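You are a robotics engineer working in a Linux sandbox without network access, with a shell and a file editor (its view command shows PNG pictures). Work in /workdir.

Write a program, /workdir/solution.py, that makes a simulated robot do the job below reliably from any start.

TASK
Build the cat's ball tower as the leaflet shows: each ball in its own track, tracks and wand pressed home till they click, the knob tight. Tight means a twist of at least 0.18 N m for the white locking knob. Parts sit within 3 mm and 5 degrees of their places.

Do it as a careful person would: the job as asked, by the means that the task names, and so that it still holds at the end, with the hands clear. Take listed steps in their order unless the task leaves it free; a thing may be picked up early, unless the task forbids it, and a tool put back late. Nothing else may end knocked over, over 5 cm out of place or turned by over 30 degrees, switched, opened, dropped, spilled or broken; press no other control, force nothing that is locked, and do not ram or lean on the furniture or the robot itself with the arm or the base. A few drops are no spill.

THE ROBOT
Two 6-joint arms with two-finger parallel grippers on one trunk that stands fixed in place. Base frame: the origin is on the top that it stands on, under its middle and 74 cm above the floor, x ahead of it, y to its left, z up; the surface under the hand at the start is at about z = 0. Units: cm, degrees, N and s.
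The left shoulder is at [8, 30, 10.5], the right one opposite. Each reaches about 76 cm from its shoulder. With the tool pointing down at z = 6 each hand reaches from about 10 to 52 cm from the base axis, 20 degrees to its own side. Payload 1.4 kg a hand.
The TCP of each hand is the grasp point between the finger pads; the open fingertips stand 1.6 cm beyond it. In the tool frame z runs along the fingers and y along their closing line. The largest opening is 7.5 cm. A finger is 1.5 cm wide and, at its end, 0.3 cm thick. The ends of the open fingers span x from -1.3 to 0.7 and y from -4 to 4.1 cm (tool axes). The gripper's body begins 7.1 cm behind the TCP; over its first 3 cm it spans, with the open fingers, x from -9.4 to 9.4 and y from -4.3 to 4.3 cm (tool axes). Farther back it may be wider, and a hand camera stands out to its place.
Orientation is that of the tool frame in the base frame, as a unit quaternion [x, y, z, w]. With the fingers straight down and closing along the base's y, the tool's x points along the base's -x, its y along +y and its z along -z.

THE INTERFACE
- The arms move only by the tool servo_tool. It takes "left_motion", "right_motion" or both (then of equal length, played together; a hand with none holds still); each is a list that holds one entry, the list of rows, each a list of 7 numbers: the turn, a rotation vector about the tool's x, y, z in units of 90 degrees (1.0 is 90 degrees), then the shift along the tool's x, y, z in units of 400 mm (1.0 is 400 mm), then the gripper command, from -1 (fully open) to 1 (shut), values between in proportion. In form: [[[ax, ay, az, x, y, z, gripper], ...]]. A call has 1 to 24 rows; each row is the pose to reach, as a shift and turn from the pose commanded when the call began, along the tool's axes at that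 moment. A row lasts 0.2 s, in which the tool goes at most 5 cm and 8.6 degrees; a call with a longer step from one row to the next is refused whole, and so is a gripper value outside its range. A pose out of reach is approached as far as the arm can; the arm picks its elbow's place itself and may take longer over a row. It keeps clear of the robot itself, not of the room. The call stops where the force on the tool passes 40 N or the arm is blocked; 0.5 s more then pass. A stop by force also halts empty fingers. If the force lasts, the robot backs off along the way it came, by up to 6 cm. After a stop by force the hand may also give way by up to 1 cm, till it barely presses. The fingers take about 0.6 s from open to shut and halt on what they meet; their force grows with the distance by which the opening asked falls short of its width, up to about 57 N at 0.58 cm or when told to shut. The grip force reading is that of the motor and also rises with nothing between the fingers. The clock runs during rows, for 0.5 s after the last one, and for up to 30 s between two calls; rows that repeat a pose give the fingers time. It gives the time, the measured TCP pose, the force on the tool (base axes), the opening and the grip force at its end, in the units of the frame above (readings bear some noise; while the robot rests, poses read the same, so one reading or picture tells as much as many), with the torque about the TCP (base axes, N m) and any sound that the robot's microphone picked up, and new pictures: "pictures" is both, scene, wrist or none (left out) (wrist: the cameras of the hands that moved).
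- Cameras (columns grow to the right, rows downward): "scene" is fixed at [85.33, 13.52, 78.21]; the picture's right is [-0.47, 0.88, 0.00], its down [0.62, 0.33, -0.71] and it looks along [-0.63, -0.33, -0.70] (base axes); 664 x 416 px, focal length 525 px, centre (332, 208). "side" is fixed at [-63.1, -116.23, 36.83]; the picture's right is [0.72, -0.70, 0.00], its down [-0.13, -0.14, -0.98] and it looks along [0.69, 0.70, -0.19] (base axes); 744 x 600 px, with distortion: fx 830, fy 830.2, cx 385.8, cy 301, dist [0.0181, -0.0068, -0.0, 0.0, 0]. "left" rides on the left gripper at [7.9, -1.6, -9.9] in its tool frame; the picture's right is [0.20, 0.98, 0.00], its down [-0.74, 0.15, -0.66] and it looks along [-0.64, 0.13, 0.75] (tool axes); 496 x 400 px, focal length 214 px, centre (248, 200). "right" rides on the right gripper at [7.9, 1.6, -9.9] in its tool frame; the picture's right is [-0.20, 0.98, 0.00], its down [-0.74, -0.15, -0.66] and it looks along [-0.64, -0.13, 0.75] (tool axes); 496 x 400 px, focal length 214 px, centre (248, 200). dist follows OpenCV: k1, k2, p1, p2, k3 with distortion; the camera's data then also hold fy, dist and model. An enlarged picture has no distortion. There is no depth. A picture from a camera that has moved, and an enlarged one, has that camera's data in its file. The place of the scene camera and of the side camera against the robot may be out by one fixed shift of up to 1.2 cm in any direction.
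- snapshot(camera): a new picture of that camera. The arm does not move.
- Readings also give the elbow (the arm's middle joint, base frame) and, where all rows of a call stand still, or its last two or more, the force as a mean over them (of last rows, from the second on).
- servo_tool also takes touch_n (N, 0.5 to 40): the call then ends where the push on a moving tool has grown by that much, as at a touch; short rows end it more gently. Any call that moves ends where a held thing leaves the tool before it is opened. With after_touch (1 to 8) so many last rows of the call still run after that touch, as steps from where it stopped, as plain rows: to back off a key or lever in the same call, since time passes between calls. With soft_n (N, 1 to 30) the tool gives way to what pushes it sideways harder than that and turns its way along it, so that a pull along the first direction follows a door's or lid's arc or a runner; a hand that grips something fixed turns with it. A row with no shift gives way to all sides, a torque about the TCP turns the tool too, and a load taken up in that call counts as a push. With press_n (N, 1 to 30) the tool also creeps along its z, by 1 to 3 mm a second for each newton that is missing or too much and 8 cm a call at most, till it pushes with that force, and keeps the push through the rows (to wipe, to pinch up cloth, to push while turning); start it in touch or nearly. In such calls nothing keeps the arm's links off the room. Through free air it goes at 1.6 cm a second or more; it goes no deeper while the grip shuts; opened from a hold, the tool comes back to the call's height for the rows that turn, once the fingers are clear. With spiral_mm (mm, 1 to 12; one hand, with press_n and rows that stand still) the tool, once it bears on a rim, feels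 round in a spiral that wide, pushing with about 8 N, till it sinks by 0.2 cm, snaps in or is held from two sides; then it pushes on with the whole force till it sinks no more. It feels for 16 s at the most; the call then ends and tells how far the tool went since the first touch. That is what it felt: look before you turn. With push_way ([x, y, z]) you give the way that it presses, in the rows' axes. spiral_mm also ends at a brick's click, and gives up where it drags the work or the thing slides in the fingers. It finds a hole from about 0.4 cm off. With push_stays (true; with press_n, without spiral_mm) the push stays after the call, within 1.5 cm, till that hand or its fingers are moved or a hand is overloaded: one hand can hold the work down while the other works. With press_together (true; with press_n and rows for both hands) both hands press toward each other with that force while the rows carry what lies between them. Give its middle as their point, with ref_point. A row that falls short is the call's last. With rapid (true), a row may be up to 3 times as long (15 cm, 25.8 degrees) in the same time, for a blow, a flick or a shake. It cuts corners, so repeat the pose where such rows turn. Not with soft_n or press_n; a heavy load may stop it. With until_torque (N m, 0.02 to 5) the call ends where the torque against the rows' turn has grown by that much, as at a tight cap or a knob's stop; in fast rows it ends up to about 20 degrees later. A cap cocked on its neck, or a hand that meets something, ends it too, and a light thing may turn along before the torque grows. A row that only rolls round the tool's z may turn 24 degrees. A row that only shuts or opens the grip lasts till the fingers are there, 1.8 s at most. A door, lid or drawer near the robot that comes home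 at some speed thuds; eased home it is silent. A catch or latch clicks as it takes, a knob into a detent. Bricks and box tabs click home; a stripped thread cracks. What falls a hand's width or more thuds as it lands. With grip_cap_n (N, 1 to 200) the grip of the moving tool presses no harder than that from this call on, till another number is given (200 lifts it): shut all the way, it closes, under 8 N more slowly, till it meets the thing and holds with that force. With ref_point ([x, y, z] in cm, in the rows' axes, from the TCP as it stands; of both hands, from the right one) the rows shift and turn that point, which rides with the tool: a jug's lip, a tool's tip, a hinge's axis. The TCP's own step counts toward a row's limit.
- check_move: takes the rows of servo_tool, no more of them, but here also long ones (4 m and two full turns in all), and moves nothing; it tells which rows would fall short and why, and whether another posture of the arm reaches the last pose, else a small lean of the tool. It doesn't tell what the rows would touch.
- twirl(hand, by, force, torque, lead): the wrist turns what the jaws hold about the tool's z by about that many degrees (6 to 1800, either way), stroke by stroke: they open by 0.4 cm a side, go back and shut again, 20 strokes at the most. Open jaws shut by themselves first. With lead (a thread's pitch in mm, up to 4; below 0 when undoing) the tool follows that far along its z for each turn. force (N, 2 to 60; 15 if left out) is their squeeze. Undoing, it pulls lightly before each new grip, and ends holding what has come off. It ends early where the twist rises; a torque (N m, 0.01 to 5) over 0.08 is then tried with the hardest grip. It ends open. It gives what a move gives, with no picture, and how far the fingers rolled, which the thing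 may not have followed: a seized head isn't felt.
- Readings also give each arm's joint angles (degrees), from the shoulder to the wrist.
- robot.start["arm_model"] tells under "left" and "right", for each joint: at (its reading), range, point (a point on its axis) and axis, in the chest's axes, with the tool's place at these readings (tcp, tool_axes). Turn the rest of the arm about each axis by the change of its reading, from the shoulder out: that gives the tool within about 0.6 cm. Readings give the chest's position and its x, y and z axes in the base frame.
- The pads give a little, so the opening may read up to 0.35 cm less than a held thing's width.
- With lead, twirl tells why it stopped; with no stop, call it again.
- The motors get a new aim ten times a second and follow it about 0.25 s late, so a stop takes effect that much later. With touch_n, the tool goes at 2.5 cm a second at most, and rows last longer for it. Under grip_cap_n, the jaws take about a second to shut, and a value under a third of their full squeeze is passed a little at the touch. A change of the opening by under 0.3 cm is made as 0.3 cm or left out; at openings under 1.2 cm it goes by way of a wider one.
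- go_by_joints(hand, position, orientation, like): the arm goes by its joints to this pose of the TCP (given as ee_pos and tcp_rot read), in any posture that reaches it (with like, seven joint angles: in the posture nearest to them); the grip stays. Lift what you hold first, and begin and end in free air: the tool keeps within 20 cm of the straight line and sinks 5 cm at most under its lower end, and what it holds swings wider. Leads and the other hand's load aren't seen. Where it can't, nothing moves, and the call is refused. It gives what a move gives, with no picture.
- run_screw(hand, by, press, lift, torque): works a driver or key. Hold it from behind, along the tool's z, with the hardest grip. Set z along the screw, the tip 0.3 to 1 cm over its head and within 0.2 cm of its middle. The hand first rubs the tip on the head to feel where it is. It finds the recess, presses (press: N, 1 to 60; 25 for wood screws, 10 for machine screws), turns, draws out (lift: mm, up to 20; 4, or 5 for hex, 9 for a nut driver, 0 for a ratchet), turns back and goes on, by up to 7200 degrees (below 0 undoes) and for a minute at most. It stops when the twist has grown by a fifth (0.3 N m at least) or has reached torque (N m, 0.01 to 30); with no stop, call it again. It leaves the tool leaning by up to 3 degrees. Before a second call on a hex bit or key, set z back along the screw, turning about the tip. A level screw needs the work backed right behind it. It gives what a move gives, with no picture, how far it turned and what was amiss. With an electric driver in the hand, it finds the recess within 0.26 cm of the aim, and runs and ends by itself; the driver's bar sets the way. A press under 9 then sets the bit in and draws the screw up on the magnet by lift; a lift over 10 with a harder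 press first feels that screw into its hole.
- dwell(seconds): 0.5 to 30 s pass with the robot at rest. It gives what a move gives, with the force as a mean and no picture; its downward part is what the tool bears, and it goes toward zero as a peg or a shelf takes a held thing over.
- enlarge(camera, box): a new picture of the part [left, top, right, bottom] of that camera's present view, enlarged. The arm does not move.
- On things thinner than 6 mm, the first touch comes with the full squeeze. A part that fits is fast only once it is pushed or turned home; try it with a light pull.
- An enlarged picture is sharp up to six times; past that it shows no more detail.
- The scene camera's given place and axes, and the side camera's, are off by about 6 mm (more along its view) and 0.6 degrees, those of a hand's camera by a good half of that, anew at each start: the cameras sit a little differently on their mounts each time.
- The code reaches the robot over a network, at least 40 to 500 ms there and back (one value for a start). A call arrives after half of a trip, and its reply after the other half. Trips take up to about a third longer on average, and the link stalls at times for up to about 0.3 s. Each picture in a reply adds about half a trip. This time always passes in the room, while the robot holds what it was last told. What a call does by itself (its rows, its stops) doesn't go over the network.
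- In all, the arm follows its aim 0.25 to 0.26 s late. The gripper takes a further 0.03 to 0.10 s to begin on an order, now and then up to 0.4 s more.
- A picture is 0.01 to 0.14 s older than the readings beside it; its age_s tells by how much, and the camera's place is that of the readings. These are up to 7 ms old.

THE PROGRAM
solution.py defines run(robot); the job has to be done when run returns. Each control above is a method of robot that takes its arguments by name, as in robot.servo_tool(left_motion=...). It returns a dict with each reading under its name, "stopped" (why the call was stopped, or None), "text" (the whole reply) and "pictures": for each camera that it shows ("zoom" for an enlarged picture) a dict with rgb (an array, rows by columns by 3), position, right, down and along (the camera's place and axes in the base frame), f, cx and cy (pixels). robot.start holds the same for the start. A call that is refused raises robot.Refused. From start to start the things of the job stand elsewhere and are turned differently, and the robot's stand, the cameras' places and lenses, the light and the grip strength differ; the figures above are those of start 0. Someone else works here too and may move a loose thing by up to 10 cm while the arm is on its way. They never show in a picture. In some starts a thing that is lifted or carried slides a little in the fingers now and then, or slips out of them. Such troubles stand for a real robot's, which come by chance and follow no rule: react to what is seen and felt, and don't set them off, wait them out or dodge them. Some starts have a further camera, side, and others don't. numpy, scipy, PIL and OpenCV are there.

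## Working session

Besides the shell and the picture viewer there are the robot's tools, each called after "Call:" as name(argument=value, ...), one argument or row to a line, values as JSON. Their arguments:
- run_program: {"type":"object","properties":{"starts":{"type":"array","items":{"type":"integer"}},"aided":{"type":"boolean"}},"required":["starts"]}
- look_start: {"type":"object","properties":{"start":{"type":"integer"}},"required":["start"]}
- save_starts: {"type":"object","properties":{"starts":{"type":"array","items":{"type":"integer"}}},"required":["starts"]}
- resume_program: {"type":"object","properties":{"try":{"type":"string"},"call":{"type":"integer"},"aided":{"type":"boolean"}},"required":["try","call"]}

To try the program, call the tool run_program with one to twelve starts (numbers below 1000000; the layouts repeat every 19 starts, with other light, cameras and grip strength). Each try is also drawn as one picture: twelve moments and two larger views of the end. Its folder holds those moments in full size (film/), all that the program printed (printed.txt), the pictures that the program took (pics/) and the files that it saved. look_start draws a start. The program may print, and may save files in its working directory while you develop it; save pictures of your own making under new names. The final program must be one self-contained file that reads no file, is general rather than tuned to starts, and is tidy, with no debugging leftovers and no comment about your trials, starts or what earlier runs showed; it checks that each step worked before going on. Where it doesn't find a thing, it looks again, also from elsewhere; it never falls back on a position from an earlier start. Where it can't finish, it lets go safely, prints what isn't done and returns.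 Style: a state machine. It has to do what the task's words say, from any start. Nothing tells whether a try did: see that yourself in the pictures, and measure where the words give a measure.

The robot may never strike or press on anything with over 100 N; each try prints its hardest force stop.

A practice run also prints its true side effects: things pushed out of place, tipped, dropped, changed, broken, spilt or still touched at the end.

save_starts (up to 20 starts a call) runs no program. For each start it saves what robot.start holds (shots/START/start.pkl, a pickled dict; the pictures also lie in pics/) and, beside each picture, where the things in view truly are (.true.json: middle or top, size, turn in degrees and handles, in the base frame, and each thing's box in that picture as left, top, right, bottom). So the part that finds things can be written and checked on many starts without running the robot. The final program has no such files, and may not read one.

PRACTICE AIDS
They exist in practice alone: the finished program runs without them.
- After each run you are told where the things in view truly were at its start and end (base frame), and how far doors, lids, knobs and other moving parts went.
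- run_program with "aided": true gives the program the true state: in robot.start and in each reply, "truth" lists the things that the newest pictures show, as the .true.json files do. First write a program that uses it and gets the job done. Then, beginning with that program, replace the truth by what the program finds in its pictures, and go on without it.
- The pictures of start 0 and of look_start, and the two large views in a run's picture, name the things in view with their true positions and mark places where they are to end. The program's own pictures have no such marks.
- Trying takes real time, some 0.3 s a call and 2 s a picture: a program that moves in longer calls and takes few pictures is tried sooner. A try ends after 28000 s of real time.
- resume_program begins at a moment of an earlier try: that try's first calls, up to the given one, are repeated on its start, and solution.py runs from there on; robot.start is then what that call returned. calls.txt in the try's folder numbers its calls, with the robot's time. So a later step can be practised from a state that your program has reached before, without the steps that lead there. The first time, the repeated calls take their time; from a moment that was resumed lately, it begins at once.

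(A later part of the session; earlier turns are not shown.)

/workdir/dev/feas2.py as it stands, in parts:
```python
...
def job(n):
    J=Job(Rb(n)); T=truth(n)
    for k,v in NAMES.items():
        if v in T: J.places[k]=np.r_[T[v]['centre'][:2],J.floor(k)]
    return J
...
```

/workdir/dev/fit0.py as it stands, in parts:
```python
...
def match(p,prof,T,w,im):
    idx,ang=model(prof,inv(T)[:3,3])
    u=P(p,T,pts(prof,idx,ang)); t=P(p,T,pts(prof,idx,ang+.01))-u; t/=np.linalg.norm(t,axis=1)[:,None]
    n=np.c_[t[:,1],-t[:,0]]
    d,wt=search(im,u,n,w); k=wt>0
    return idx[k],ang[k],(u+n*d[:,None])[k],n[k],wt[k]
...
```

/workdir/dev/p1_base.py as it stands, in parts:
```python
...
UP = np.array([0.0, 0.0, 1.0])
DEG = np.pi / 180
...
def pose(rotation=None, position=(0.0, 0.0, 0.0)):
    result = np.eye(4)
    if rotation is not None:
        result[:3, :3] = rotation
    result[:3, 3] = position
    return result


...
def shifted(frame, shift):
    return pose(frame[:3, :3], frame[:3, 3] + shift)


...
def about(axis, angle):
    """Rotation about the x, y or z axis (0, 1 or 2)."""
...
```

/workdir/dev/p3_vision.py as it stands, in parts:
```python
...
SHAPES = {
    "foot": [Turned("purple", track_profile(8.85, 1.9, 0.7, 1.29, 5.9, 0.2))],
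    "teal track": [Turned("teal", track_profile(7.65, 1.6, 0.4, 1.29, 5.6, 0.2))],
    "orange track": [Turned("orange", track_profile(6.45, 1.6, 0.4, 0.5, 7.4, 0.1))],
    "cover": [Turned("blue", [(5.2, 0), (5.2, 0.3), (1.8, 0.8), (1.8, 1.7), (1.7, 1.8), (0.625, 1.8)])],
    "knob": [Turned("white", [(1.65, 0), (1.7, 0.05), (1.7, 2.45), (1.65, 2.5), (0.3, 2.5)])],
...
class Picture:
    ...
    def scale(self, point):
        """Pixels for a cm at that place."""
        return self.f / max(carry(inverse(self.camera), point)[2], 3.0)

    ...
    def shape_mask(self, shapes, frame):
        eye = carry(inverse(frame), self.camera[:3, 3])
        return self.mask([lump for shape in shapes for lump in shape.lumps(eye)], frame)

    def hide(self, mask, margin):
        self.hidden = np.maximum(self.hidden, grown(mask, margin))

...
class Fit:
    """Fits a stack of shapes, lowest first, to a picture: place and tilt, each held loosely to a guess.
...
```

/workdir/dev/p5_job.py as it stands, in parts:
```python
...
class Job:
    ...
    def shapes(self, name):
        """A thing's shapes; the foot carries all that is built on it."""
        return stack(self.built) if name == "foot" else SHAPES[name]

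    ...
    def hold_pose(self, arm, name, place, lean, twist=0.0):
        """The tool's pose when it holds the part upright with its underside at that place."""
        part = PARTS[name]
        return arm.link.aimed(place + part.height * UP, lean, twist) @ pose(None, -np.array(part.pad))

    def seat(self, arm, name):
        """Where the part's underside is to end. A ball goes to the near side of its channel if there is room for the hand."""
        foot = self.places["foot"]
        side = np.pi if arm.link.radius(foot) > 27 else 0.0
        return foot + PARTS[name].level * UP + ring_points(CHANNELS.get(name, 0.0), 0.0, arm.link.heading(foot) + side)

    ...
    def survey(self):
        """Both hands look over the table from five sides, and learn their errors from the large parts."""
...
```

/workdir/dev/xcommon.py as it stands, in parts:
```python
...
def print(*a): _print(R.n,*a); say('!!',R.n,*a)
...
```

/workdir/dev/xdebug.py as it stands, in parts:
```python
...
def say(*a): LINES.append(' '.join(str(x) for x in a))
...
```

Call:
run_program(
  starts=[7012,7013,7014,7015,7016,7017,7018,7019,20020,31021,42022,53023],
  aided=true,
)

```text
start 7012: the program ran to its end; ended at 965 s after 518 calls; force stops 0; side effects: none; picture: runs/034_start7012/film.png
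truly, at the start (base frame, cm): purple track foot middle [24.8, 13.3, 3.0], turned -28.0 degrees; yellow track ball middle [17.8, -15.7, 2.2], turned -88.0 degrees; pink track ball middle [18.0, -23.7, 2.2], turned -88.0 degrees; green track ball middle [17.5, -7.7, 2.2], turned -88.0 degrees; blue track cover middle [34.9, 55.2, 1.3], turned -79.0 degrees; teal track middle [24.1, 43.5, 3.2], turned -79.0 degrees; orange track middle [31.1, -10.3, 4.1], turned -88.0 degrees; white locking knob middle [27.0, -23.4, 1.7], turned -88.0 degrees; red teaser wand middle [36.5, -23.6, 5.2], turned -88.0 degrees; grey ball tray middle [27.3, -15.4, 0.9], turned -88.0 degrees; ball tower leaflet middle [57.8, 15.5, 13.3], turned -89.0 degrees; white track tray middle [28.3, 47.9, 0.6], turned -79.0 degrees; purple t-shirt middle [59.2, 63.8, 4.4], its own corners (two of the hem, then the upper outer ends) [[49.8, 63.0, 0.3], [60.2, 65.6, 0.2], [51.1, 50.9, 1.2], [52.3, 69.7, 0.1]], the middle of its top edge [70.2, 60.6, 0.5], 12% lying open; model tower middle [83.0, 33.0, 0.6], turned -172.0 degrees
truly, at the end (base frame, cm): purple track foot middle [24.6, 13.1, 3.0], turned -28.0 degrees; yellow track ball middle [21.4, 7.0, 2.5], turned -47.0 degrees; pink track ball middle [22.0, 8.2, 7.1], turned 0.0 degrees; green track ball middle [27.8, 10.4, 11.7], turned -67.0 degrees; blue track cover middle [24.5, 13.1, 15.0], turned -160.0 degrees; teal track middle [24.6, 13.1, 7.7], turned -156.0 degrees; orange track middle [24.6, 13.1, 13.2], turned -72.0 degrees; white locking knob middle [24.6, 13.1, 17.2], turned -17.0 degrees; red teaser wand middle [24.6, 13.1, 22.0], turned -32.0 degrees; white track tray middle [28.3, 47.9, 0.6], turned -79.0 degrees; grey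 ball tray middle [27.3, -15.4, 0.9], turned -88.0 degrees
463 The knob is tight: it stood 0.35 N m.
518 The ball tower is built.

start 7013: the program ran to its end; ended at 1036 s after 564 calls; force stops 0; side effects: none; picture: runs/034_start7013/film.png
truly, at the start (base frame, cm): purple track foot middle [28.8, 8.1, 3.0], turned -22.0 degrees; yellow track ball middle [21.5, -25.2, 2.2], turned -90.0 degrees; pink track ball middle [21.5, -33.2, 2.2], turned -90.0 degrees; green track ball middle [21.6, -17.2, 2.2], turned -90.0 degrees; blue track cover middle [38.2, 42.0, 1.3], turned -88.0 degrees; teal track middle [25.8, 32.0, 3.2], turned -88.0 degrees; orange track middle [35.1, -20.3, 4.1], turned -90.0 degrees; white locking knob middle [30.5, -33.3, 1.7], turned -90.0 degrees; red teaser wand middle [40.0, -33.9, 5.2], turned -90.0 degrees; grey ball tray middle [31.0, -25.3, 0.9], turned -90.0 degrees; white track tray middle [30.6, 35.7, 0.6], turned -88.0 degrees; ball tower leaflet middle [58.8, 5.0, 13.3], turned -91.0 degrees; purple t-shirt middle [59.2, 53.8, 4.4], its own corners (two of the hem, then the upper outer ends) [[49.8, 53.0, 0.3], [60.2, 55.6, 0.2], [51.1, 40.9, 1.2], [52.3, 59.7, 0.1]], the middle of its top edge [70.2, 50.6, 0.5], 12% lying open; teal lever tray middle [55.0, 55.4, -13.9], turned -90.0 degrees; model tower middle [83.0, 23.0, 0.6], turned -172.0 degrees
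truly, at the end (base frame, cm): purple track foot middle [29.0, 7.9, 3.0], turned -24.0 degrees; yellow track ball middle [24.4, 12.8, 2.5], turned -59.0 degrees; pink track ball middle [25.7, 3.3, 7.1], turned 8.0 degrees; green track ball middle [25.7, 10.7, 11.7], turned -58.0 degrees; blue track cover middle [29.0, 7.9, 15.0], turned -157.0 degrees; teal track middle [29.0, 7.9, 7.7], turned -165.0 degrees; orange track middle [29.0, 7.9, 13.2], turned -51.0 degrees; white locking knob middle [29.0, 7.9, 17.2], turned -2.0 degrees; red teaser wand middle [29.0, 7.9, 22.0], turned -24.0 degrees; white track tray middle [30.6, 35.7, 0.6], turned -88.0 degrees; grey ball tray middle [31.1, -25.3, 0.9], turned -90.0 degrees
56 verify: the yellow ball is not seen in its place
511 The knob is tight: it stood 0.40 N m.
564 The ball tower is built.

start 7014: the program ran to its end; ended at 823 s after 495 calls; force stops 0; side effects: none; picture: runs/034_start7014/film.png
truly, at the start (base frame, cm): purple track foot middle [23.7, -21.9, 3.0], turned -168.0 degrees; yellow track ball middle [18.4, -56.7, 2.2], turned -73.0 degrees; pink track ball middle [20.7, -64.4, 2.2], turned -73.0 degrees; green track ball middle [16.1, -49.1, 2.2], turned -73.0 degrees; blue track cover middle [37.1, 14.4, 1.3], turned -90.0 degrees; teal track middle [24.2, 5.0, 3.2], turned -90.0 degrees; orange track middle [29.9, -48.1, 4.1], turned -73.0 degrees; white locking knob middle [29.4, -61.8, 1.7], turned -73.0 degrees; red teaser wand middle [38.6, -59.6, 5.2], turned -73.0 degrees; ball tower leaflet middle [57.5, -25.3, 13.3], turned -90.0 degrees; purple t-shirt middle [59.2, 23.8, 4.4], its own corners (two of the hem, then the upper outer ends) [[49.8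, 23.0, 0.3], [60.2, 25.6, 0.2], [51.1, 10.9, 1.2], [52.3, 29.7, 0.1]], the middle of its top edge [70.2, 20.6, 0.5], 12% lying open; white track tray middle [29.2, 8.4, 0.6], turned -90.0 degrees; grey ball tray middle [27.5, -54.0, 0.9], turned -73.0 degrees; game token middle [80.0, -40.0, -0.3], turned 90.0 degrees; game token middle [80.0, -40.0, -0.8], turned 60.0 degrees; game token middle [80.0, -40.0, -1.2], turned 30.0 degrees
truly, at the end (base frame, cm): purple track foot middle [23.7, -21.9, 3.0], turned -169.0 degrees; yellow track ball middle [29.9, -19.4, 2.5], turned 14.0 degrees; pink track ball middle [29.1, -20.0, 7.1], turned 28.0 degrees; green track ball middle [27.7, -20.3, 11.7], turned 17.0 degrees; blue track cover middle [23.7, -21.9, 15.0], turned -122.0 degrees; teal track middle [23.7, -21.9, 7.7], turned -128.0 degrees; orange track middle [23.7, -21.9, 13.2], turned -14.0 degrees; white locking knob middle [23.7, -21.9, 17.2], turned 36.0 degrees; red teaser wand middle [23.7, -21.9, 22.0], turned -7.0 degrees; grey ball tray middle [27.5, -54.0, 0.9], turned -73.0 degrees
453 The knob is tight: it stood 0.38 N m.
495 The ball tower is built.

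start 7015: the program ran to its end; ended at 930 s after 542 calls; force stops 0; side effects: none; picture: runs/034_start7015/film.png
truly, at the start (base frame, cm): purple track foot middle [30.5, -5.6, 3.0], turned 89.0 degrees; yellow track ball middle [20.0, -32.7, 2.2], turned -97.0 degrees; pink track ball middle [19.0, -40.6, 2.2], turned -97.0 degrees; green track ball middle [20.9, -24.7, 2.2], turned -97.0 degrees; blue track cover middle [38.4, 29.4, 1.3], turned -94.0 degrees; teal track middle [24.9, 20.9, 3.2], turned -94.0 degrees; orange track middle [33.9, -29.2, 4.1], turned -97.0 degrees; white locking knob middle [28.0, -41.6, 1.7], turned -97.0 degrees; red teaser wand middle [37.4, -43.2, 5.2], turned -97.0 degrees; white track tray middle [30.1, 24.0, 0.6], turned -94.0 degrees; grey ball tray middle [29.4, -33.7, 0.9], turned -97.0 degrees; purple t-shirt middle [59.2, 43.8, 4.4], its own corners (two of the hem, then the upper outer ends) [[49.8, 43.0, 0.3], [60.2, 45.6, 0.2], [51.1, 30.9, 1.2], [52.3, 49.7, 0.1]], the middle of its top edge [70.2, 40.6, 0.5], 12% lying open; small white button middle [49.0, 45.4, -13.2], turned -90.0 degrees; teal lever tray middle [55.0, 45.4, -13.9], turned -90.0 degrees; dust washer middle [59.0, 45.4, -13.3], turned -90.0 degrees; small white button middle [49.0, 52.9, -13.2], turned -90.0 degrees
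truly, at the end (base frame, cm): purple track foot middle [30.7, -5.7, 3.0], turned 89.0 degrees; yellow track ball middle [25.9, -10.6, 2.5], turned 12.0 degrees; pink track ball middle [26.9, -9.8, 7.1], turned 16.0 degrees; green track ball middle [28.5, -1.9, 11.7], turned -83.0 degrees; blue track cover middle [30.7, -5.7, 15.0], turned -150.0 degrees; teal track middle [30.7, -5.7, 7.7], turned -149.0 degrees; orange track middle [30.7, -5.7, 13.2], turned -52.0 degrees; white locking knob middle [30.7, -5.7, 17.2], turned 17.0 degrees; red teaser wand middle [30.7, -5.7, 22.0], turned -27.0 degrees; grey ball tray middle [29.4, -33.7, 0.9], turned -97.0 degrees; white track tray middle [30.1, 24.0, 0.6], turned -94.0 degrees; mainboard middle [22.0, 43.4, -25.5], turned -90.0 degrees; small white button middle [49.0, 52.9, -13.2], turned -90.0 degrees
490 The knob is tight: it stood 0.34 N m.
542 The ball tower is built.

start 7016: the program ran to its end; ended at 1016 s after 507 calls; force stops 0; side effects: none; picture: runs/034_start7016/film.png
truly, at the start (base frame, cm): purple track foot middle [23.7, -4.4, 3.0], turned 127.0 degrees; yellow track ball middle [20.9, -32.7, 2.2], turned -95.0 degrees; pink track ball middle [20.3, -40.7, 2.2], turned -95.0 degrees; green track ball middle [21.6, -24.8, 2.2], turned -95.0 degrees; blue track cover middle [36.2, 34.5, 1.3], turned -92.0 degrees; teal track middle [23.0, 25.4, 3.2], turned -92.0 degrees; orange track middle [34.8, -28.9, 4.1], turned -95.0 degrees; white locking knob middle [29.2, -41.5, 1.7], turned -95.0 degrees; red teaser wand middle [38.7, -42.7, 5.2], turned -95.0 degrees; white track tray middle [28.1, 28.8, 0.6], turned -92.0 degrees; purple t-shirt middle [59.2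, 43.8, 4.4], its own corners (two of the hem, then the upper outer ends) [[49.8, 43.0, 0.3], [60.2, 45.6, 0.2], [51.1, 30.9, 1.2], [52.3, 49.7, 0.1]], the middle of its top edge [70.2, 40.6, 0.5], 12% lying open; grey ball tray middle [30.4, -33.5, 0.9], turned -95.0 degrees; ball tower leaflet middle [57.8, -6.0, 13.3], turned -87.0 degrees
truly, at the end (base frame, cm): purple track foot middle [23.9, -4.7, 3.0], turned 128.0 degrees; yellow track ball middle [20.1, -10.3, 2.5], turned 23.0 degrees; pink track ball middle [20.8, -9.1, 7.1], turned 27.0 degrees; green track ball middle [21.5, -1.1, 11.7], turned -111.0 degrees; blue track cover middle [23.9, -4.6, 15.0], turned -165.0 degrees; teal track middle [23.9, -4.7, 7.7], turned -164.0 degrees; orange track middle [23.9, -4.7, 13.2], turned -40.0 degrees; white locking knob middle [23.9, -4.7, 17.2], turned 35.0 degrees; red teaser wand middle [23.9, -4.7, 22.0], turned -16.0 degrees; grey ball tray middle [30.4, -33.5, 0.9], turned -95.0 degrees; white track tray middle [28.1, 28.8, 0.6], turned -92.0 degrees
205 approach: the knob is not where it was
466 The knob is tight: it stood 0.34 N m.
507 The ball tower is built.

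start 7017: the program ran to its end; ended at 1268 s after 619 calls; force stops 0; side effects: none; picture: runs/034_start7017/film.png
truly, at the start (base frame, cm): purple track foot middle [23.7, -30.1, 3.0], turned -86.0 degrees; yellow track ball middle [21.3, -55.6, 2.2], turned -89.0 degrees; pink track ball middle [21.4, -63.6, 2.2], turned -89.0 degrees; green track ball middle [21.2, -47.6, 2.2], turned -89.0 degrees; blue track cover middle [37.2, 2.1, 1.3], turned -109.0 degrees; teal track middle [22.0, -2.6, 3.2], turned -109.0 degrees; orange track middle [34.7, -50.5, 4.1], turned -89.0 degrees; white locking knob middle [30.4, -63.5, 1.7], turned -89.0 degrees; red teaser wand middle [39.9, -63.9, 5.2], turned -89.0 degrees; ball tower leaflet middle [57.9, -25.3, 13.3], turned -90.0 degrees; purple t-shirt middle [59.2, 23.8, 4.4], its own corners (two of the hem, then the upper outer ends) [[49.8, 23.0, 0.3], [60.2, 25.6, 0.2], [51.1, 10.9, 1.2], [52.3, 29.7, 0.1]], the middle of its top edge [70.2, 20.6, 0.5], 12% lying open; grey ball tray middle [30.8, -55.5, 0.9], turned -89.0 degrees; white track tray middle [27.9, -1.0, 0.6], turned -109.0 degrees; game token middle [80.0, -40.0, -0.3], turned 90.0 degrees
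truly, at the end (base frame, cm): purple track foot middle [23.7, -30.5, 3.0], turned -87.0 degrees; yellow track ball middle [30.6, -30.2, 2.5], turned -30.0 degrees; pink track ball middle [29.2, -30.6, 7.1], turned -16.0 degrees; green track ball middle [28.2, -30.7, 11.7], turned -41.0 degrees; blue track cover middle [23.7, -30.5, 15.0], turned -159.0 degrees; teal track middle [23.7, -30.5, 7.7], turned -171.0 degrees; orange track middle [23.7, -30.5, 13.2], turned -55.0 degrees; white locking knob middle [23.7, -30.5, 17.2], turned -13.0 degrees; red teaser wand middle [23.7, -30.5, 22.0], turned -46.0 degrees; grey ball tray middle [30.8, -55.5, 0.9], turned -89.0 degrees
58 carry_over: the foot is not where it was
78 carry_over: the foot is not where it was
98 carry_over: the foot is not where it was
576 The knob is tight: it stood 0.36 N m.
619 The ball tower is built.

start 7018: the program ran to its end; ended at 850 s after 508 calls; force stops 0; side effects: none; picture: runs/034_start7018/film.png
truly, at the start (base frame, cm): purple track foot middle [27.8, -25.6, 3.0], turned 47.0 degrees; yellow track ball middle [20.8, -55.8, 2.2], turned -88.0 degrees; pink track ball middle [21.1, -63.8, 2.2], turned -88.0 degrees; green track ball middle [20.5, -47.8, 2.2], turned -88.0 degrees; blue track cover middle [32.9, 14.7, 1.3], turned -72.0 degrees; teal track middle [23.7, 1.7, 3.2], turned -72.0 degrees; orange track middle [34.1, -50.3, 4.1], turned -88.0 degrees; white locking knob middle [30.1, -63.5, 1.7], turned -88.0 degrees; red teaser wand middle [39.6, -63.6, 5.2], turned -88.0 degrees; ball tower leaflet middle [58.5, -29.6, 13.3], turned -91.0 degrees; purple t-shirt middle [59.2, 23.8, 4.4], its own corners (two of the hem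, then the upper outer ends) [[49.8, 23.0, 0.3], [60.2, 25.6, 0.2], [51.1, 10.9, 1.2], [52.3, 29.7, 0.1]], the middle of its top edge [70.2, 20.6, 0.5], 12% lying open; white track tray middle [27.3, 6.6, 0.6], turned -72.0 degrees; grey ball tray middle [30.3, -55.4, 0.9], turned -88.0 degrees; game token middle [80.0, -40.0, -0.3], turned 90.0 degrees; game token middle [80.0, -40.0, -0.8], turned 60.0 degrees; game token middle [80.0, -40.0, -1.2], turned 30.0 degrees
truly, at the end (base frame, cm): purple track foot middle [27.8, -25.8, 3.0], turned 47.0 degrees; yellow track ball middle [34.5, -24.3, 2.5], turned -12.0 degrees; pink track ball middle [33.2, -24.6, 7.1], turned -13.0 degrees; green track ball middle [31.9, -24.7, 11.7], turned -34.0 degrees; blue track cover middle [27.8, -25.8, 15.0], turned -121.0 degrees; teal track middle [27.8, -25.8, 7.7], turned -124.0 degrees; orange track middle [27.8, -25.8, 13.2], turned -39.0 degrees; white locking knob middle [27.8, -25.8, 17.2], turned 18.0 degrees; red teaser wand middle [27.8, -25.8, 22.0], turned -30.0 degrees; grey ball tray middle [30.3, -55.4, 0.9], turned -88.0 degrees
458 The knob is tight: it stood 0.41 N m.
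508 The ball tower is built.

start 7019: the program ran to its end; ended at 985 s after 523 calls; force stops 0; side effects: none; picture: runs/034_start7019/film.png
truly, at the start (base frame, cm): purple track foot middle [28.7, 11.6, 3.0], turned 124.0 degrees; yellow track ball middle [18.7, -15.5, 2.2], turned -91.0 degrees; pink track ball middle [18.6, -23.5, 2.2], turned -91.0 degrees; green track ball middle [18.8, -7.5, 2.2], turned -91.0 degrees; blue track cover middle [38.9, 46.2, 1.3], turned -92.0 degrees; teal track middle [25.7, 37.3, 3.2], turned -92.0 degrees; orange track middle [32.2, -10.6, 4.1], turned -91.0 degrees; white locking knob middle [27.6, -23.6, 1.7], turned -91.0 degrees; red teaser wand middle [37.1, -24.2, 5.2], turned -91.0 degrees; white track tray middle [30.9, 40.6, 0.6], turned -92.0 degrees; grey ball tray middle [28.2, -15.6, 0.9], turned -91.0 degrees; ball tower leaflet middle [58.4, 14.3, 13.3], turned -90.0 degrees; purple t-shirt middle [59.2, 63.8, 4.4], its own corners (two of the hem, then the upper outer ends) [[49.8, 63.0, 0.3], [60.2, 65.6, 0.2], [51.1, 50.9, 1.2], [52.3, 69.7, 0.1]], the middle of its top edge [70.2, 60.6, 0.5], 12% lying open
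truly, at the end (base frame, cm): purple track foot middle [28.6, 11.4, 3.0], turned 124.0 degrees; green track ball middle [25.1, 13.9, 11.7], turned -66.0 degrees; blue track cover middle [28.6, 11.4, 15.0], turned -159.0 degrees; teal track middle [28.6, 11.4, 7.7], turned -153.0 degrees; orange track middle [28.6, 11.4, 13.2], turned -73.0 degrees; white locking knob middle [28.6, 11.4, 17.2], turned -19.0 degrees; red teaser wand middle [28.6, 11.4, 22.0], turned -39.0 degrees; white track tray middle [30.9, 40.6, 0.6], turned -92.0 degrees; grey ball tray middle [28.2, -15.6, 0.9], turned -91.0 degrees
478 The knob is tight: it stood 0.35 N m.
523 The ball tower is built.

start 20020: the program ran to its end; ended at 933 s after 550 calls; force stops 0; side effects: none; picture: runs/034_start20020/film.png
truly, at the start (base frame, cm): purple track foot middle [25.0, 15.8, 3.0], turned 147.0 degrees; yellow track ball middle [19.9, -14.4, 2.2], turned -96.0 degrees; pink track ball middle [19.1, -22.3, 2.2], turned -96.0 degrees; green track ball middle [20.7, -6.4, 2.2], turned -96.0 degrees; blue track cover middle [37.6, 49.4, 1.3], turned -98.0 degrees; teal track middle [23.6, 41.8, 3.2], turned -98.0 degrees; orange track middle [33.9, -10.7, 4.1], turned -96.0 degrees; white locking knob middle [28.1, -23.2, 1.7], turned -96.0 degrees; red teaser wand middle [37.5, -24.7, 5.2], turned -96.0 degrees; grey ball tray middle [29.4, -15.3, 0.9], turned -96.0 degrees; white track tray middle [29.0, 44.6, 0.6], turned -98.0 degrees; ball tower leaflet middle [56.4, 14.1, 13.3], turned -91.0 degrees; white button tray middle [55.0, 10.2, -14.4], turned -90.0 degrees; purple t-shirt middle [59.2, 63.8, 4.4], its own corners (two of the hem, then the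 upper outer ends) [[49.8, 63.0, 0.3], [60.2, 65.6, 0.2], [51.1, 50.9, 1.2], [52.3, 69.7, 0.1]], the middle of its top edge [70.2, 60.6, 0.5], 12% lying open; model tower middle [83.0, 33.0, 0.6], turned -172.0 degrees
truly, at the end (base frame, cm): purple track foot middle [24.8, 15.6, 3.0], turned 147.0 degrees; yellow track ball middle [22.4, 9.4, 2.5], turned -77.0 degrees; pink track ball middle [29.3, 12.2, 7.1], turned -53.0 degrees; green track ball middle [28.3, 12.8, 11.7], turned -72.0 degrees; blue track cover middle [24.9, 15.7, 15.0], turned -168.0 degrees; teal track middle [24.8, 15.6, 7.7], turned -169.0 degrees; orange track middle [24.8, 15.6, 13.2], turned -59.0 degrees; white locking knob middle [24.8, 15.6, 17.2], turned -23.0 degrees; red teaser wand middle [24.8, 15.6, 22.0], turned -38.0 degrees; white track tray middle [29.0, 44.6, 0.6], turned -98.0 degrees; grey ball tray middle [29.4, -15.3, 0.9], turned -96.0 degrees
128 approach: the orange track has moved
497 The knob is tight: it stood 0.35 N m.
550 The ball tower is built.

start 31021: the program ran to its end; ended at 940 s after 529 calls; force stops 0; side effects: none; picture: runs/034_start31021/film.png
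truly, at the start (base frame, cm): purple track foot middle [25.0, 15.8, 3.0], turned 147.0 degrees; yellow track ball middle [19.9, -14.4, 2.2], turned -96.0 degrees; pink track ball middle [19.1, -22.3, 2.2], turned -96.0 degrees; green track ball middle [20.7, -6.4, 2.2], turned -96.0 degrees; blue track cover middle [37.6, 49.4, 1.3], turned -98.0 degrees; teal track middle [23.6, 41.8, 3.2], turned -98.0 degrees; orange track middle [33.9, -10.7, 4.1], turned -96.0 degrees; white locking knob middle [28.1, -23.2, 1.7], turned -96.0 degrees; red teaser wand middle [37.5, -24.7, 5.2], turned -96.0 degrees; grey ball tray middle [29.4, -15.3, 0.9], turned -96.0 degrees; white track tray middle [29.0, 44.6, 0.6], turned -98.0 degrees; ball tower leaflet middle [56.4, 14.1, 13.3], turned -91.0 degrees; purple t-shirt middle [59.2, 63.8, 4.4], its own corners (two of the hem, then the upper outer ends) [[49.8, 63.0, 0.3], [60.2, 65.6, 0.2], [51.1, 50.9, 1.2], [52.3, 69.7, 0.1]], the middle of its top edge [70.2, 60.6, 0.5], 12% lying open; model tower middle [83.0, 33.0, 0.6], turned -172.0 degrees
truly, at the end (base frame, cm): purple track foot middle [24.9, 15.7, 3.0], turned 147.0 degrees; yellow track ball middle [22.3, 9.6, 2.5], turned -77.0 degrees; pink track ball middle [29.4, 12.3, 7.1], turned -41.0 degrees; green track ball middle [28.2, 12.7, 11.7], turned -51.0 degrees; blue track cover middle [25.0, 15.7, 15.0], turned -168.0 degrees; teal track middle [24.9, 15.7, 7.7], turned -170.0 degrees; orange track middle [24.9, 15.7, 13.2], turned -78.0 degrees; white locking knob middle [24.9, 15.7, 17.2], turned -23.0 degrees; red teaser wand middle [24.9, 15.7, 22.0], turned -37.0 degrees; white track tray middle [29.0, 44.6, 0.6], turned -98.0 degrees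; grey ball tray middle [29.4, -15.3, 0.9], turned -96.0 degrees
466 The knob is tight: it stood 0.37 N m.
529 The ball tower is built.

start 42022: the program ran to its end; ended at 874 s after 519 calls; force stops 0; side effects: none; picture: runs/034_start42022/film.png
truly, at the start (base frame, cm): purple track foot middle [25.0, 15.8, 3.0], turned 147.0 degrees; yellow track ball middle [19.9, -14.4, 2.2], turned -96.0 degrees; pink track ball middle [19.1, -22.3, 2.2], turned -96.0 degrees; green track ball middle [20.7, -6.4, 2.2], turned -96.0 degrees; blue track cover middle [37.6, 49.4, 1.3], turned -98.0 degrees; teal track middle [23.6, 41.8, 3.2], turned -98.0 degrees; orange track middle [33.9, -10.7, 4.1], turned -96.0 degrees; white locking knob middle [28.1, -23.2, 1.7], turned -96.0 degrees; red teaser wand middle [37.5, -24.7, 5.2], turned -96.0 degrees; grey ball tray middle [29.4, -15.3, 0.9], turned -96.0 degrees; white track tray middle [29.0, 44.6, 0.6], turned -98.0 degrees; ball tower leaflet middle [56.4, 14.1, 13.3], turned -91.0 degrees; purple t-shirt middle [59.2, 63.8, 4.4], its own corners (two of the hem, then the upper outer ends) [[49.8, 63.0, 0.3], [60.2, 65.6, 0.2], [51.1, 50.9, 1.2], [52.3, 69.7, 0.1]], the middle of its top edge [70.2, 60.6, 0.5], 12% lying open; test frame middle [25.0, 37.8, -26.7], turned -90.0 degrees; red memory module middle [19.5, 19.7, -26.4], turned -90.0 degrees; red memory module middle [19.5, 15.7, -26.4], turned -90.0 degrees
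truly, at the end (base frame, cm): purple track foot middle [25.0, 15.7, 3.0], turned 146.0 degrees; pink track ball middle [29.2, 11.8, 7.1], turned -51.0 degrees; green track ball middle [28.8, 13.4, 11.7], turned -56.0 degrees; blue track cover middle [25.0, 15.6, 15.0], turned -166.0 degrees; teal track middle [25.0, 15.7, 7.7], turned -170.0 degrees; orange track middle [25.0, 15.7, 13.2], turned -63.0 degrees; white locking knob middle [25.0, 15.7, 17.2], turned -24.0 degrees; red teaser wand middle [25.0, 15.7, 22.0], turned -37.0 degrees; white track tray middle [29.0, 44.6, 0.6], turned -98.0 degrees; grey ball tray middle [29.4, -15.3, 0.9], turned -96.0 degrees; mainboard middle [22.0, 63.4, -25.5], turned -90.0 degrees
459 The knob is tight: it stood 0.41 N m.
519 The ball tower is built.

start 53023: the program ran to its end; ended at 908 s after 556 calls; force stops 0; side effects: none; picture: runs/034_start53023/film.png
truly, at the start (base frame, cm): purple track foot middle [25.0, 15.8, 3.0], turned 147.0 degrees; yellow track ball middle [19.9, -14.4, 2.2], turned -96.0 degrees; pink track ball middle [19.1, -22.3, 2.2], turned -96.0 degrees; green track ball middle [20.7, -6.4, 2.2], turned -96.0 degrees; blue track cover middle [37.6, 49.4, 1.3], turned -98.0 degrees; teal track middle [23.6, 41.8, 3.2], turned -98.0 degrees; orange track middle [33.9, -10.7, 4.1], turned -96.0 degrees; white locking knob middle [28.1, -23.2, 1.7], turned -96.0 degrees; red teaser wand middle [37.5, -24.7, 5.2], turned -96.0 degrees; grey ball tray middle [29.4, -15.3, 0.9], turned -96.0 degrees; white track tray middle [29.0, 44.6, 0.6], turned -98.0 degrees; ball tower leaflet middle [56.4, 14.1, 13.3], turned -91.0 degrees; purple t-shirt middle [59.2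, 63.8, 4.4], its own corners (two of the hem, then the upper outer ends) [[49.8, 63.0, 0.3], [60.2, 65.6, 0.2], [51.1, 50.9, 1.2], [52.3, 69.7, 0.1]], the middle of its top edge [70.2, 60.6, 0.5], 12% lying open; model tower middle [83.0, 33.0, 0.6], turned -172.0 degrees
truly, at the end (base frame, cm): purple track foot middle [24.9, 15.8, 3.0], turned 146.0 degrees; yellow track ball middle [22.2, 9.8, 2.5], turned -78.0 degrees; pink track ball middle [29.5, 12.6, 7.1], turned -67.0 degrees; green track ball middle [28.3, 13.0, 11.7], turned -66.0 degrees; blue track cover middle [24.9, 15.9, 15.0], turned -168.0 degrees; teal track middle [24.9, 15.8, 7.7], turned -177.0 degrees; orange track middle [24.9, 15.8, 13.2], turned -77.0 degrees; white locking knob middle [24.9, 15.8, 17.2], turned -24.0 degrees; red teaser wand middle [24.9, 15.8, 22.0], turned -37.0 degrees; white track tray middle [29.0, 44.6, 0.6], turned -98.0 degrees; grey ball tray middle [29.4, -15.3, 0.9], turned -96.0 degrees
64 carry_over: the teal track is not in the fingers
491 The knob is tight: it stood 0.39 N m.
556 The ball tower is built.
```

```bash
cd /workdir/dev; sed -n '/STATE grasp teal/,/STATE release teal/p' ../runs/034_start7017/say.txt | grep -v SETTLE | cut -c1-150 | head -60; cat shf.py
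```

```text
53 STATE grasp teal track right 0 0 t 111.2
56 STATE carry_over teal track right 0 0 t 118.1
  fit40 58 teal1 sup 0.67 col 1.00 seen 6.08 sd 0.00 0.07 [ 23.41 -30.07   8.11] axis [-0.37  0.12] chg [-0.06 -0.04  0.06]
  fit41 58 purple1 sup 0.13 col 0.69 seen 0.03 sd 0.55 0.25 [ 23.33 -30.14   0.01] axis [-0.  0.] chg [ 0.03 -0.26 -0.  ]
  fit42 58 purple1 sup 0.35 col 0.85 seen 0.03 sd 0.47 1.99 [ 23.26 -30.29  -0.07] axis [-0.09  0.07] chg [-0.04 -0.41 -0.08]
!! 58 carry_over: the foot is not where it was
58 STATE search teal track right 0 0 t 123.7
  fit43 74 purple1 sup 0.71 col 0.92 seen 7.90 sd 0.02 0.06 [ 23.42 -31.13   1.06] axis [-0.08  1.69] chg [-0.28  0.62  1.06]
74 STATE carry_over teal track right 0 0 t 163.2
  fit44 78 teal1 sup 0.66 col 1.00 seen 6.07 sd 0.00 0.07 [ 22.95 -30.7    7.87] axis [ 0.01 -0.  ] chg [-0.07 -0.01  0.03]
  fit45 78 purple1 sup 0.00 col 0.94 seen 0.00 sd 0.80 0.25 [ 23.16 -30.66  -0.  ] axis [0. 0.] chg [0. 0. 0.]
  fit46 78 purple1 sup 0.00 col 0.94 seen 0.00 sd 1.00 2.00 [ 23.16 -30.66  -0.  ] axis [0. 0.] chg [0. 0. 0.]
!! 78 carry_over: the foot is not where it was
78 STATE search teal track right 0 0 t 180.9
  fit47 94 purple1 sup 0.70 col 0.92 seen 7.98 sd 0.02 0.06 [ 23.2  -30.64   0.  ] axis [-0.05  0.18] chg [0.48 0.13 0.  ]
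94 STATE carry_over teal track right 0 0 t 220.0
  fit48 98 teal1 sup 0.66 col 1.00 seen 6.06 sd 0.00 0.07 [ 23.23 -30.44   8.11] axis [ 0.05 -0.15] chg [-0.05 -0.03  0.04]
  fit49 98 purple1 sup 0.00 col 0.26 seen 0.00 sd 0.80 0.25 [ 23.18 -30.56  -0.01] axis [0. 0.] chg [0. 0. 0.]
  fit50 98 purple1 sup 0.00 col 0.26 seen 0.00 sd 1.00 2.00 [ 23.18 -30.56  -0.01] axis [0. 0.] chg [0. 0. 0.]
!! 98 carry_over: the foot is not where it was
98 STATE search teal track right 0 0 t 237.7
  fit51 114 purple1 sup 0.71 col 0.92 seen 7.96 sd 0.02 0.06 [ 23.16 -30.62   0.02] axis [-0.01  0.1 ] chg [0.44 0.15 0.02]
114 STATE carry_over teal track right 0 0 t 276.9
  fit52 118 teal1 sup 0.66 col 1.00 seen 6.06 sd 0.00 0.07 [ 23.26 -30.64   7.93] axis [ 0.02 -0.29] chg [-0.07 -0.03  0.02]
  fit53 118 purple1 sup 1.00 col 0.00 seen 0.00 sd 0.04 0.25 [ 23.67 -30.67  -0.  ] axis [ 0. -0.] chg [ 0.52 -0.08 -0.  ]
  fit54 118 purple1 sup 0.75 col 0.70 seen 0.00 sd 0.13 2.00 [ 23.39 -30.64  -0.06] axis [-0.07 -0.03] chg [ 0.24 -0.05 -0.06]
   offset [-0.13  0.01  3.09] aim [0. 0.] [('teal', [23.6, -30.5, 10.8], 0, -171.0), ('foot', [23.7, -30.1, 3.0], 0, -86.0)]
118 STATE align teal track right 0 0 t 294.7
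  fit55 121 teal1 sup 0.67 col 1.00 seen 6.09 sd 0.00 0.07 [ 23.36 -30.67   6.75] axis [0.06 0.01] chg [-0.01 -0.02  0.02]
  fit56 121 purple1 sup 0.44 col 1.00 seen 0.12 sd 0.04 0.25 [ 23.35 -30.27  -0.05] axis [ 0. -0.] chg [-0.03  0.38  0.01]
   offset [ 0.01 -0.4   1.89] aim [0. 0.] [('teal', [23.7, -30.5, 9.6], 0, -172.0), ('foot', [23.7, -30.1, 3.0], 0, -86.0)]
  fit57 123 teal1 sup 0.66 col 1.00 seen 6.08 sd 0.00 0.07 [ 23.28 -30.2    6.22] axis [ 0.14 -0.01] chg [0.01 0.01 0.  ]
  fit58 123 purple1 sup 0.68 col 1.00 seen 0.00 sd 0.04 0.25 [ 23.6  -30.27  -0.05] axis [ 0. -0.] chg [ 0.25 -0.    0.  ]
   offset [-0.32  0.07  1.37] aim [0. 0.] [('teal', [23.6, -30.1, 9.1], 0, -170.0), ('foot', [23.7, -30.1, 3.0], 0, -86.0)]
  fit59 125 teal1 sup 0.66 col 1.00 seen 6.08 sd 0.00 0.07 [ 23.54 -30.26   6.2 ] axis [-0.18 -0.15] chg [-0.   -0.03 -0.02]
  fit60 125 purple1 sup 0.47 col 1.00 seen 0.16 sd 0.03 0.25 [ 23.38 -30.35  -0.04] axis [0.01 0.  ] chg [-0.22 -0.08  0.01]
   offset [0.16 0.09 1.34] aim [0. 0.] [('teal', [23.9, -30.0, 9.1], 0, -170.0), ('foot', [23.7, -30.1, 3.0], 0, -86.0)]
  fit61 127 teal1 sup 0.66 col 1.00 seen 6.10 sd 0.00 0.07 [ 23.37 -30.36   6.26] axis [0.1  0.08] chg [-0.    0.02  0.05]
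  fit62 127 purple1 sup 0.52 col 1.00 seen 0.02 sd 0.03 0.25 [ 23.55 -30.36  -0.03] axis [ 0. -0.] chg [ 0.17 -0.01  0.01]
   offset [-0.18 -0.    1.39] aim [0. 0.] [('teal', [23.8, -30.0, 9.1], 0, -170.0), ('foot', [23.7, -30.1, 3.0], 0, -86.0)]
127 STATE insert teal track right 0 0 t 307.1
  fit63 129 teal1 sup 0.65 col 1.00 seen 6.08 sd 0.00 0.07 [ 23.42 -30.43   5.33] axis [0.21 0.3 ] chg [-0.02 -0.02 -0.03]
  fit64 129 purple1 sup 0.50 col 0.97 seen 0.05 sd 0.03 0.25 [ 23.78 -30.32  -0.04] axis [-0.  0.] chg [ 0.23  0.04 -0.01]
   offset [-0.36 -0.11  0.48] aim [0. 0.] [('teal', [23.8, -30.1, 8.2], 0, -170.0), ('foot', [23.7, -30.1, 3.0], 0, -86.0)]
129 STATE press_home teal track right 0 0 t 311.0
130    call {} [-0.36 -0.07  0.07] [0.44 0.07] F [-0.4  1.   3.7] M [ 0.01  0.02 -0.05] gap 4.08  [('teal', [23.8, -30.1, 7.8], 0, -170.0), ('foot', [
131    call {} [-0.38 -0.02  0.11] [0.44 0.19] F [-0.8 -1.5  2.2] M [ 0.11 -0.15  0.02] gap 4.08  [('teal', [23.8, -30.1, 7.8], 0, -170.0), ('foot', [
132    call {} [-0.36 -0.03  0.09] [0.44 0.18] F [-0.4 -0.7  2.6] M [0.08 0.   0.03] gap 4.08  [('teal', [23.8, -30.1, 7.8], 0, -170.0), ('foot', [23.
133    call {} [-0.37 -0.08  0.07] [0.44 0.18] F [0.  1.3 4.9] M [0.09 0.01 0.  ] gap 4.08  [('teal', [23.8, -30.1, 7.8], 0, -170.0), ('foot', [23.7, 
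134    call {} [-0.36 -0.06  0.05] [0.44 0.18] F [-1.2 -0.7  6.9] M [ 0.17 -0.03  0.05] gap 4.08  [('teal', [23.8, -30.1, 7.8], 0, -170.0), ('foot', [
135    call {} [-0.35 -0.04  0.03] [0.44 0.07] F [-2.  -1.2 12.1] M [ 0.15 -0.02  0.07] gap 4.08  [('teal', [23.8, -30.1, 7.8], 0, -170.0), ('foot', [
136    call {} [-0.35 -0.08 -0.  ] [0.44 0.07] F [-1.1  0.3 13.9] M [ 0.14 -0.05 -0.02] gap 4.08  [('teal', [23.8, -30.1, 7.8], 0, -170.0), ('foot', [
137    call {} [-0.34 -0.07 -0.02] [0.44 0.07] F [-0.9  1.6 16.7] M [ 0.08 -0.04 -0.04] gap 4.08  [('teal', [23.8, -30.1, 7.8], 0, -170.0), ('foot', [
138    call {} [-0.34 -0.08 -0.04] [0.44 0.07] F [-0.2  0.9 19.3] M [-0.02  0.02 -0.02] gap 4.08  [('teal', [23.8, -30.1, 7.8], 0, -170.0), ('foot', [
139    call {} [-0.34 -0.06 -0.06] [0.44 0.07] F [ 0.3 -0.7 23. ] M [-0.01  0.02  0.04] gap 4.08  [('teal', [23.8, -30.1, 7.8], 0, -170.0), ('foot', [
140    call {} [-0.39 -0.09 -0.19] [0.78 0.06] F [-0.8  0.2 24.2] M [ 0.08 -0.17  0.01] gap 4.08 heard: snap [('teal', [23.8, -30.1, 7.7], 0, -170.0),
141    call {} [-0.46 -0.03 -0.04] [0.66 0.07] F [-1.6  0.  -0.8] M [-0.03 -0.05 -0.01] gap 4.08  [('teal', [23.8, -30.1, 7.7], 0, -170.0), ('foot', [
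141 STATE release teal track right 0 0 t 333.9
from reg import *
run=sys.argv[1]; its={x[1]:x for x in index(run)}; ims=[]
for i in map(int,sys.argv[2:]):
    F=fit(its[i]); print(i,'sup %.2f col %.2f sd %.2f %.2f'%(F.support,F.colour,F.doubt,F.tilt_doubt/DEG),F.frame[:3,3],np.degrees(F.frame[:2,2]),F.change[:3]); ims.append(draw(F,1.6))
sheet(ims,2,'/tmp/m.png')
```

```bash
cd /workdir/dev; python - <<'EOF'
import cv2,numpy as np,glob,re
ims=[cv2.imread(f'/workdir/runs/034_start7017/fit{i:03d}.jpg') for i in (41,45,60)]
cv2.imwrite('/tmp/m.png',np.hstack([cv2.resize(i,(496,400)) for i in ims]))
for part in ('teal','orange','cover'):
    rows=[]
    for f in sorted(glob.glob('/workdir/runs/0[23][3489]_*/say.txt')):
        on=False; S=[]; lean=None
        for l in open(f):
            m=re.match(r'\d+ STATE (\w+) (\w+).* (left|right) (-?\d+) (-?\d+) t',l)
            if m:
                on=m.group(1) in('carry_over','align','insert') and m.group(2)==part
                if on: lean=int(m.group(4))
            m=re.match(r'  fit\d+ \d+ purple\d sup ([\d.]+) col ([\d.]+) seen ([\d.]+)',l)
            if on and m: S.append(float(m.group(3))*100)
        if S: rows.append((lean,min(S),np.median(S),f.split('/')[-2]))
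    for lean in sorted({r[0] for r in rows}):
        R=[r for r in rows if r[0]==lean]
        print(part,'lean',lean,'n',len(R),'min seen',sorted(int(r[1]) for r in R)[:9]) if lean<=12 or part=='cover' and 0 else None
EOF
```

```text
teal lean 0 n 47 min seen [0, 3, 4, 6, 8, 9, 12, 12, 14]
teal lean 2 n 2 min seen [76, 96]
teal lean 4 n 1 min seen [14]
teal lean 6 n 2 min seen [65, 83]
teal lean 8 n 1 min seen [105]
orange lean 0 n 18 min seen [15, 17, 19, 20, 20, 22, 209, 325, 367]
orange lean 2 n 6 min seen [20, 338, 355, 388, 413, 430]
orange lean 4 n 3 min seen [17, 320, 321]
orange lean 6 n 2 min seen [277, 379]
orange lean 12 n 4 min seen [10, 14, 263, 307]
cover lean 12 n 1 min seen [20]
```

View /tmp/m.png

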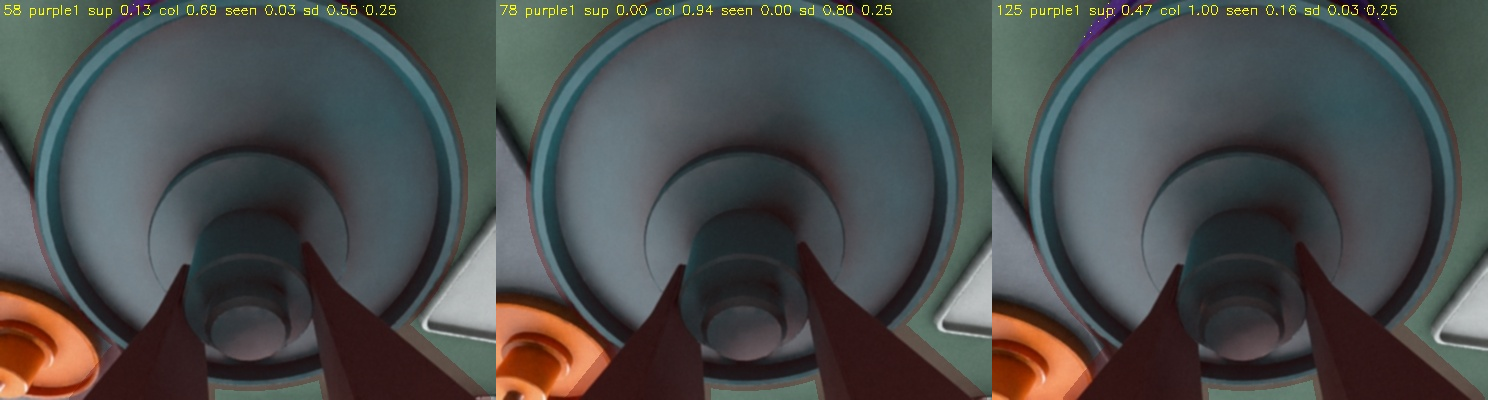

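```bash
cd /workdir/dev; cat > vis.py <<'EOF'
exec(open('feas2.py').read().split("if __name__")[0])
import re
for part in ('teal','orange','cover','knob'):
    rows=[]
    for f in sorted(glob.glob('/workdir/runs/02[89]_*/say.txt')+glob.glob('/workdir/runs/03*/say.txt')):
        on=False; S=[]; lean=None
        for l in open(f):
            m=re.match(r'\d+ STATE (\w+) (\w+).* (left|right) (-?\d+) (-?\d+) t',l)
            if m:
                on=m.group(1) in('carry_over','align','insert') and m.group(2)==part
                if on: lean=int(m.group(4))
            m=re.match(r'  fit\d+ \d+ purple\d sup ([\d.]+) col ([\d.]+) seen ([\d.]+)',l)
            if on and m: S.append(float(m.group(3))*100)
        if S: rows.append((lean,min(S)))
    print(part,'; '.join('%d: %s'%(lean,sorted(int(r[1]) for r in rows if r[0]==lean)[:6]) for lean in sorted({r[0] for r in rows})[:5]))
J=job(6); arm=J.arms['right']; J.arm=arm
for name,built in (('teal track',[]),('orange track',['teal track'])):
  J.built=built; J.name=name
  for dx,pitch in ((0,0),(-0.5,1.5),(-0.5,-1.5)):
    out=[]
    for lean in range(0,21,4):
        c=[]
        for lift in (3.0,1.3):
            place=J.seat(arm,name)+lift*UP
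            P=J.hold_pose(arm,name,place,lean*DEG)
            pic=arm.lens; pic.camera=P@shifted(arm.mount,[dx,0,0])@pose(about(0,pitch*DEG)); pic.hidden[:]=0
            pic.hide(pic.shape_mask(SHAPES[name],pose(None,place)),0.2*pic.scale(place))
            F=Fit.__new__(Fit); F.picture=pic; F.shapes=J.shapes('foot'); F.riders=(); F.frame=pose(None,J.places['foot']); F.scale=10; F.survey()
            c.append(len(F.points))
        out.append('%d:%s'%(lean,c))
    print(name,dx,pitch,' '.join(out))
EOF
python vis.py
```

```text
teal 0: [0, 3, 9, 66, 79, 86]; 2: [76, 96]; 4: [187]; 6: [65, 83, 101]; 8: [105]
orange 0: [209, 325, 367, 373, 381, 386]; 2: [338, 355, 388, 413, 430]; 4: [320, 321]; 6: [277, 285, 379]; 12: [263, 307]
cover 14: [424, 442, 469, 531, 535, 535]; 16: [371, 443, 459, 459, 465, 479]; 18: [284, 405, 486, 524, 530]; 20: [454, 459, 513, 580]; 22: [413, 449, 455, 530]
knob 14: [399, 408, 411, 461, 495]; 16: [283, 302, 346, 381, 384, 415]; 18: [178, 286, 331, 372, 404, 429]; 20: [236]; 22: [198, 303]
teal track 0 0 0:[133, 139] 4:[106, 110] 8:[92, 100] 12:[86, 95] 16:[80, 94] 20:[79, 88]
teal track -0.5 1.5 0:[115, 122] 4:[89, 96] 8:[82, 89] 12:[74, 86] 16:[69, 81] 20:[67, 78]
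teal track -0.5 -1.5 0:[43, 52] 4:[49, 53] 8:[50, 58] 12:[46, 56] 16:[44, 56] 20:[45, 55]
orange track 0 0 0:[370, 372] 4:[332, 331] 8:[306, 318] 12:[251, 279] 16:[214, 239] 20:[215, 214]
orange track -0.5 1.5 0:[349, 349] 4:[325, 323] 8:[292, 304] 12:[236, 265] 16:[206, 226] 20:[188, 203]
orange track -0.5 -1.5 0:[275, 277] 4:[225, 233] 8:[186, 202] 12:[153, 179] 16:[129, 156] 20:[121, 139]
```

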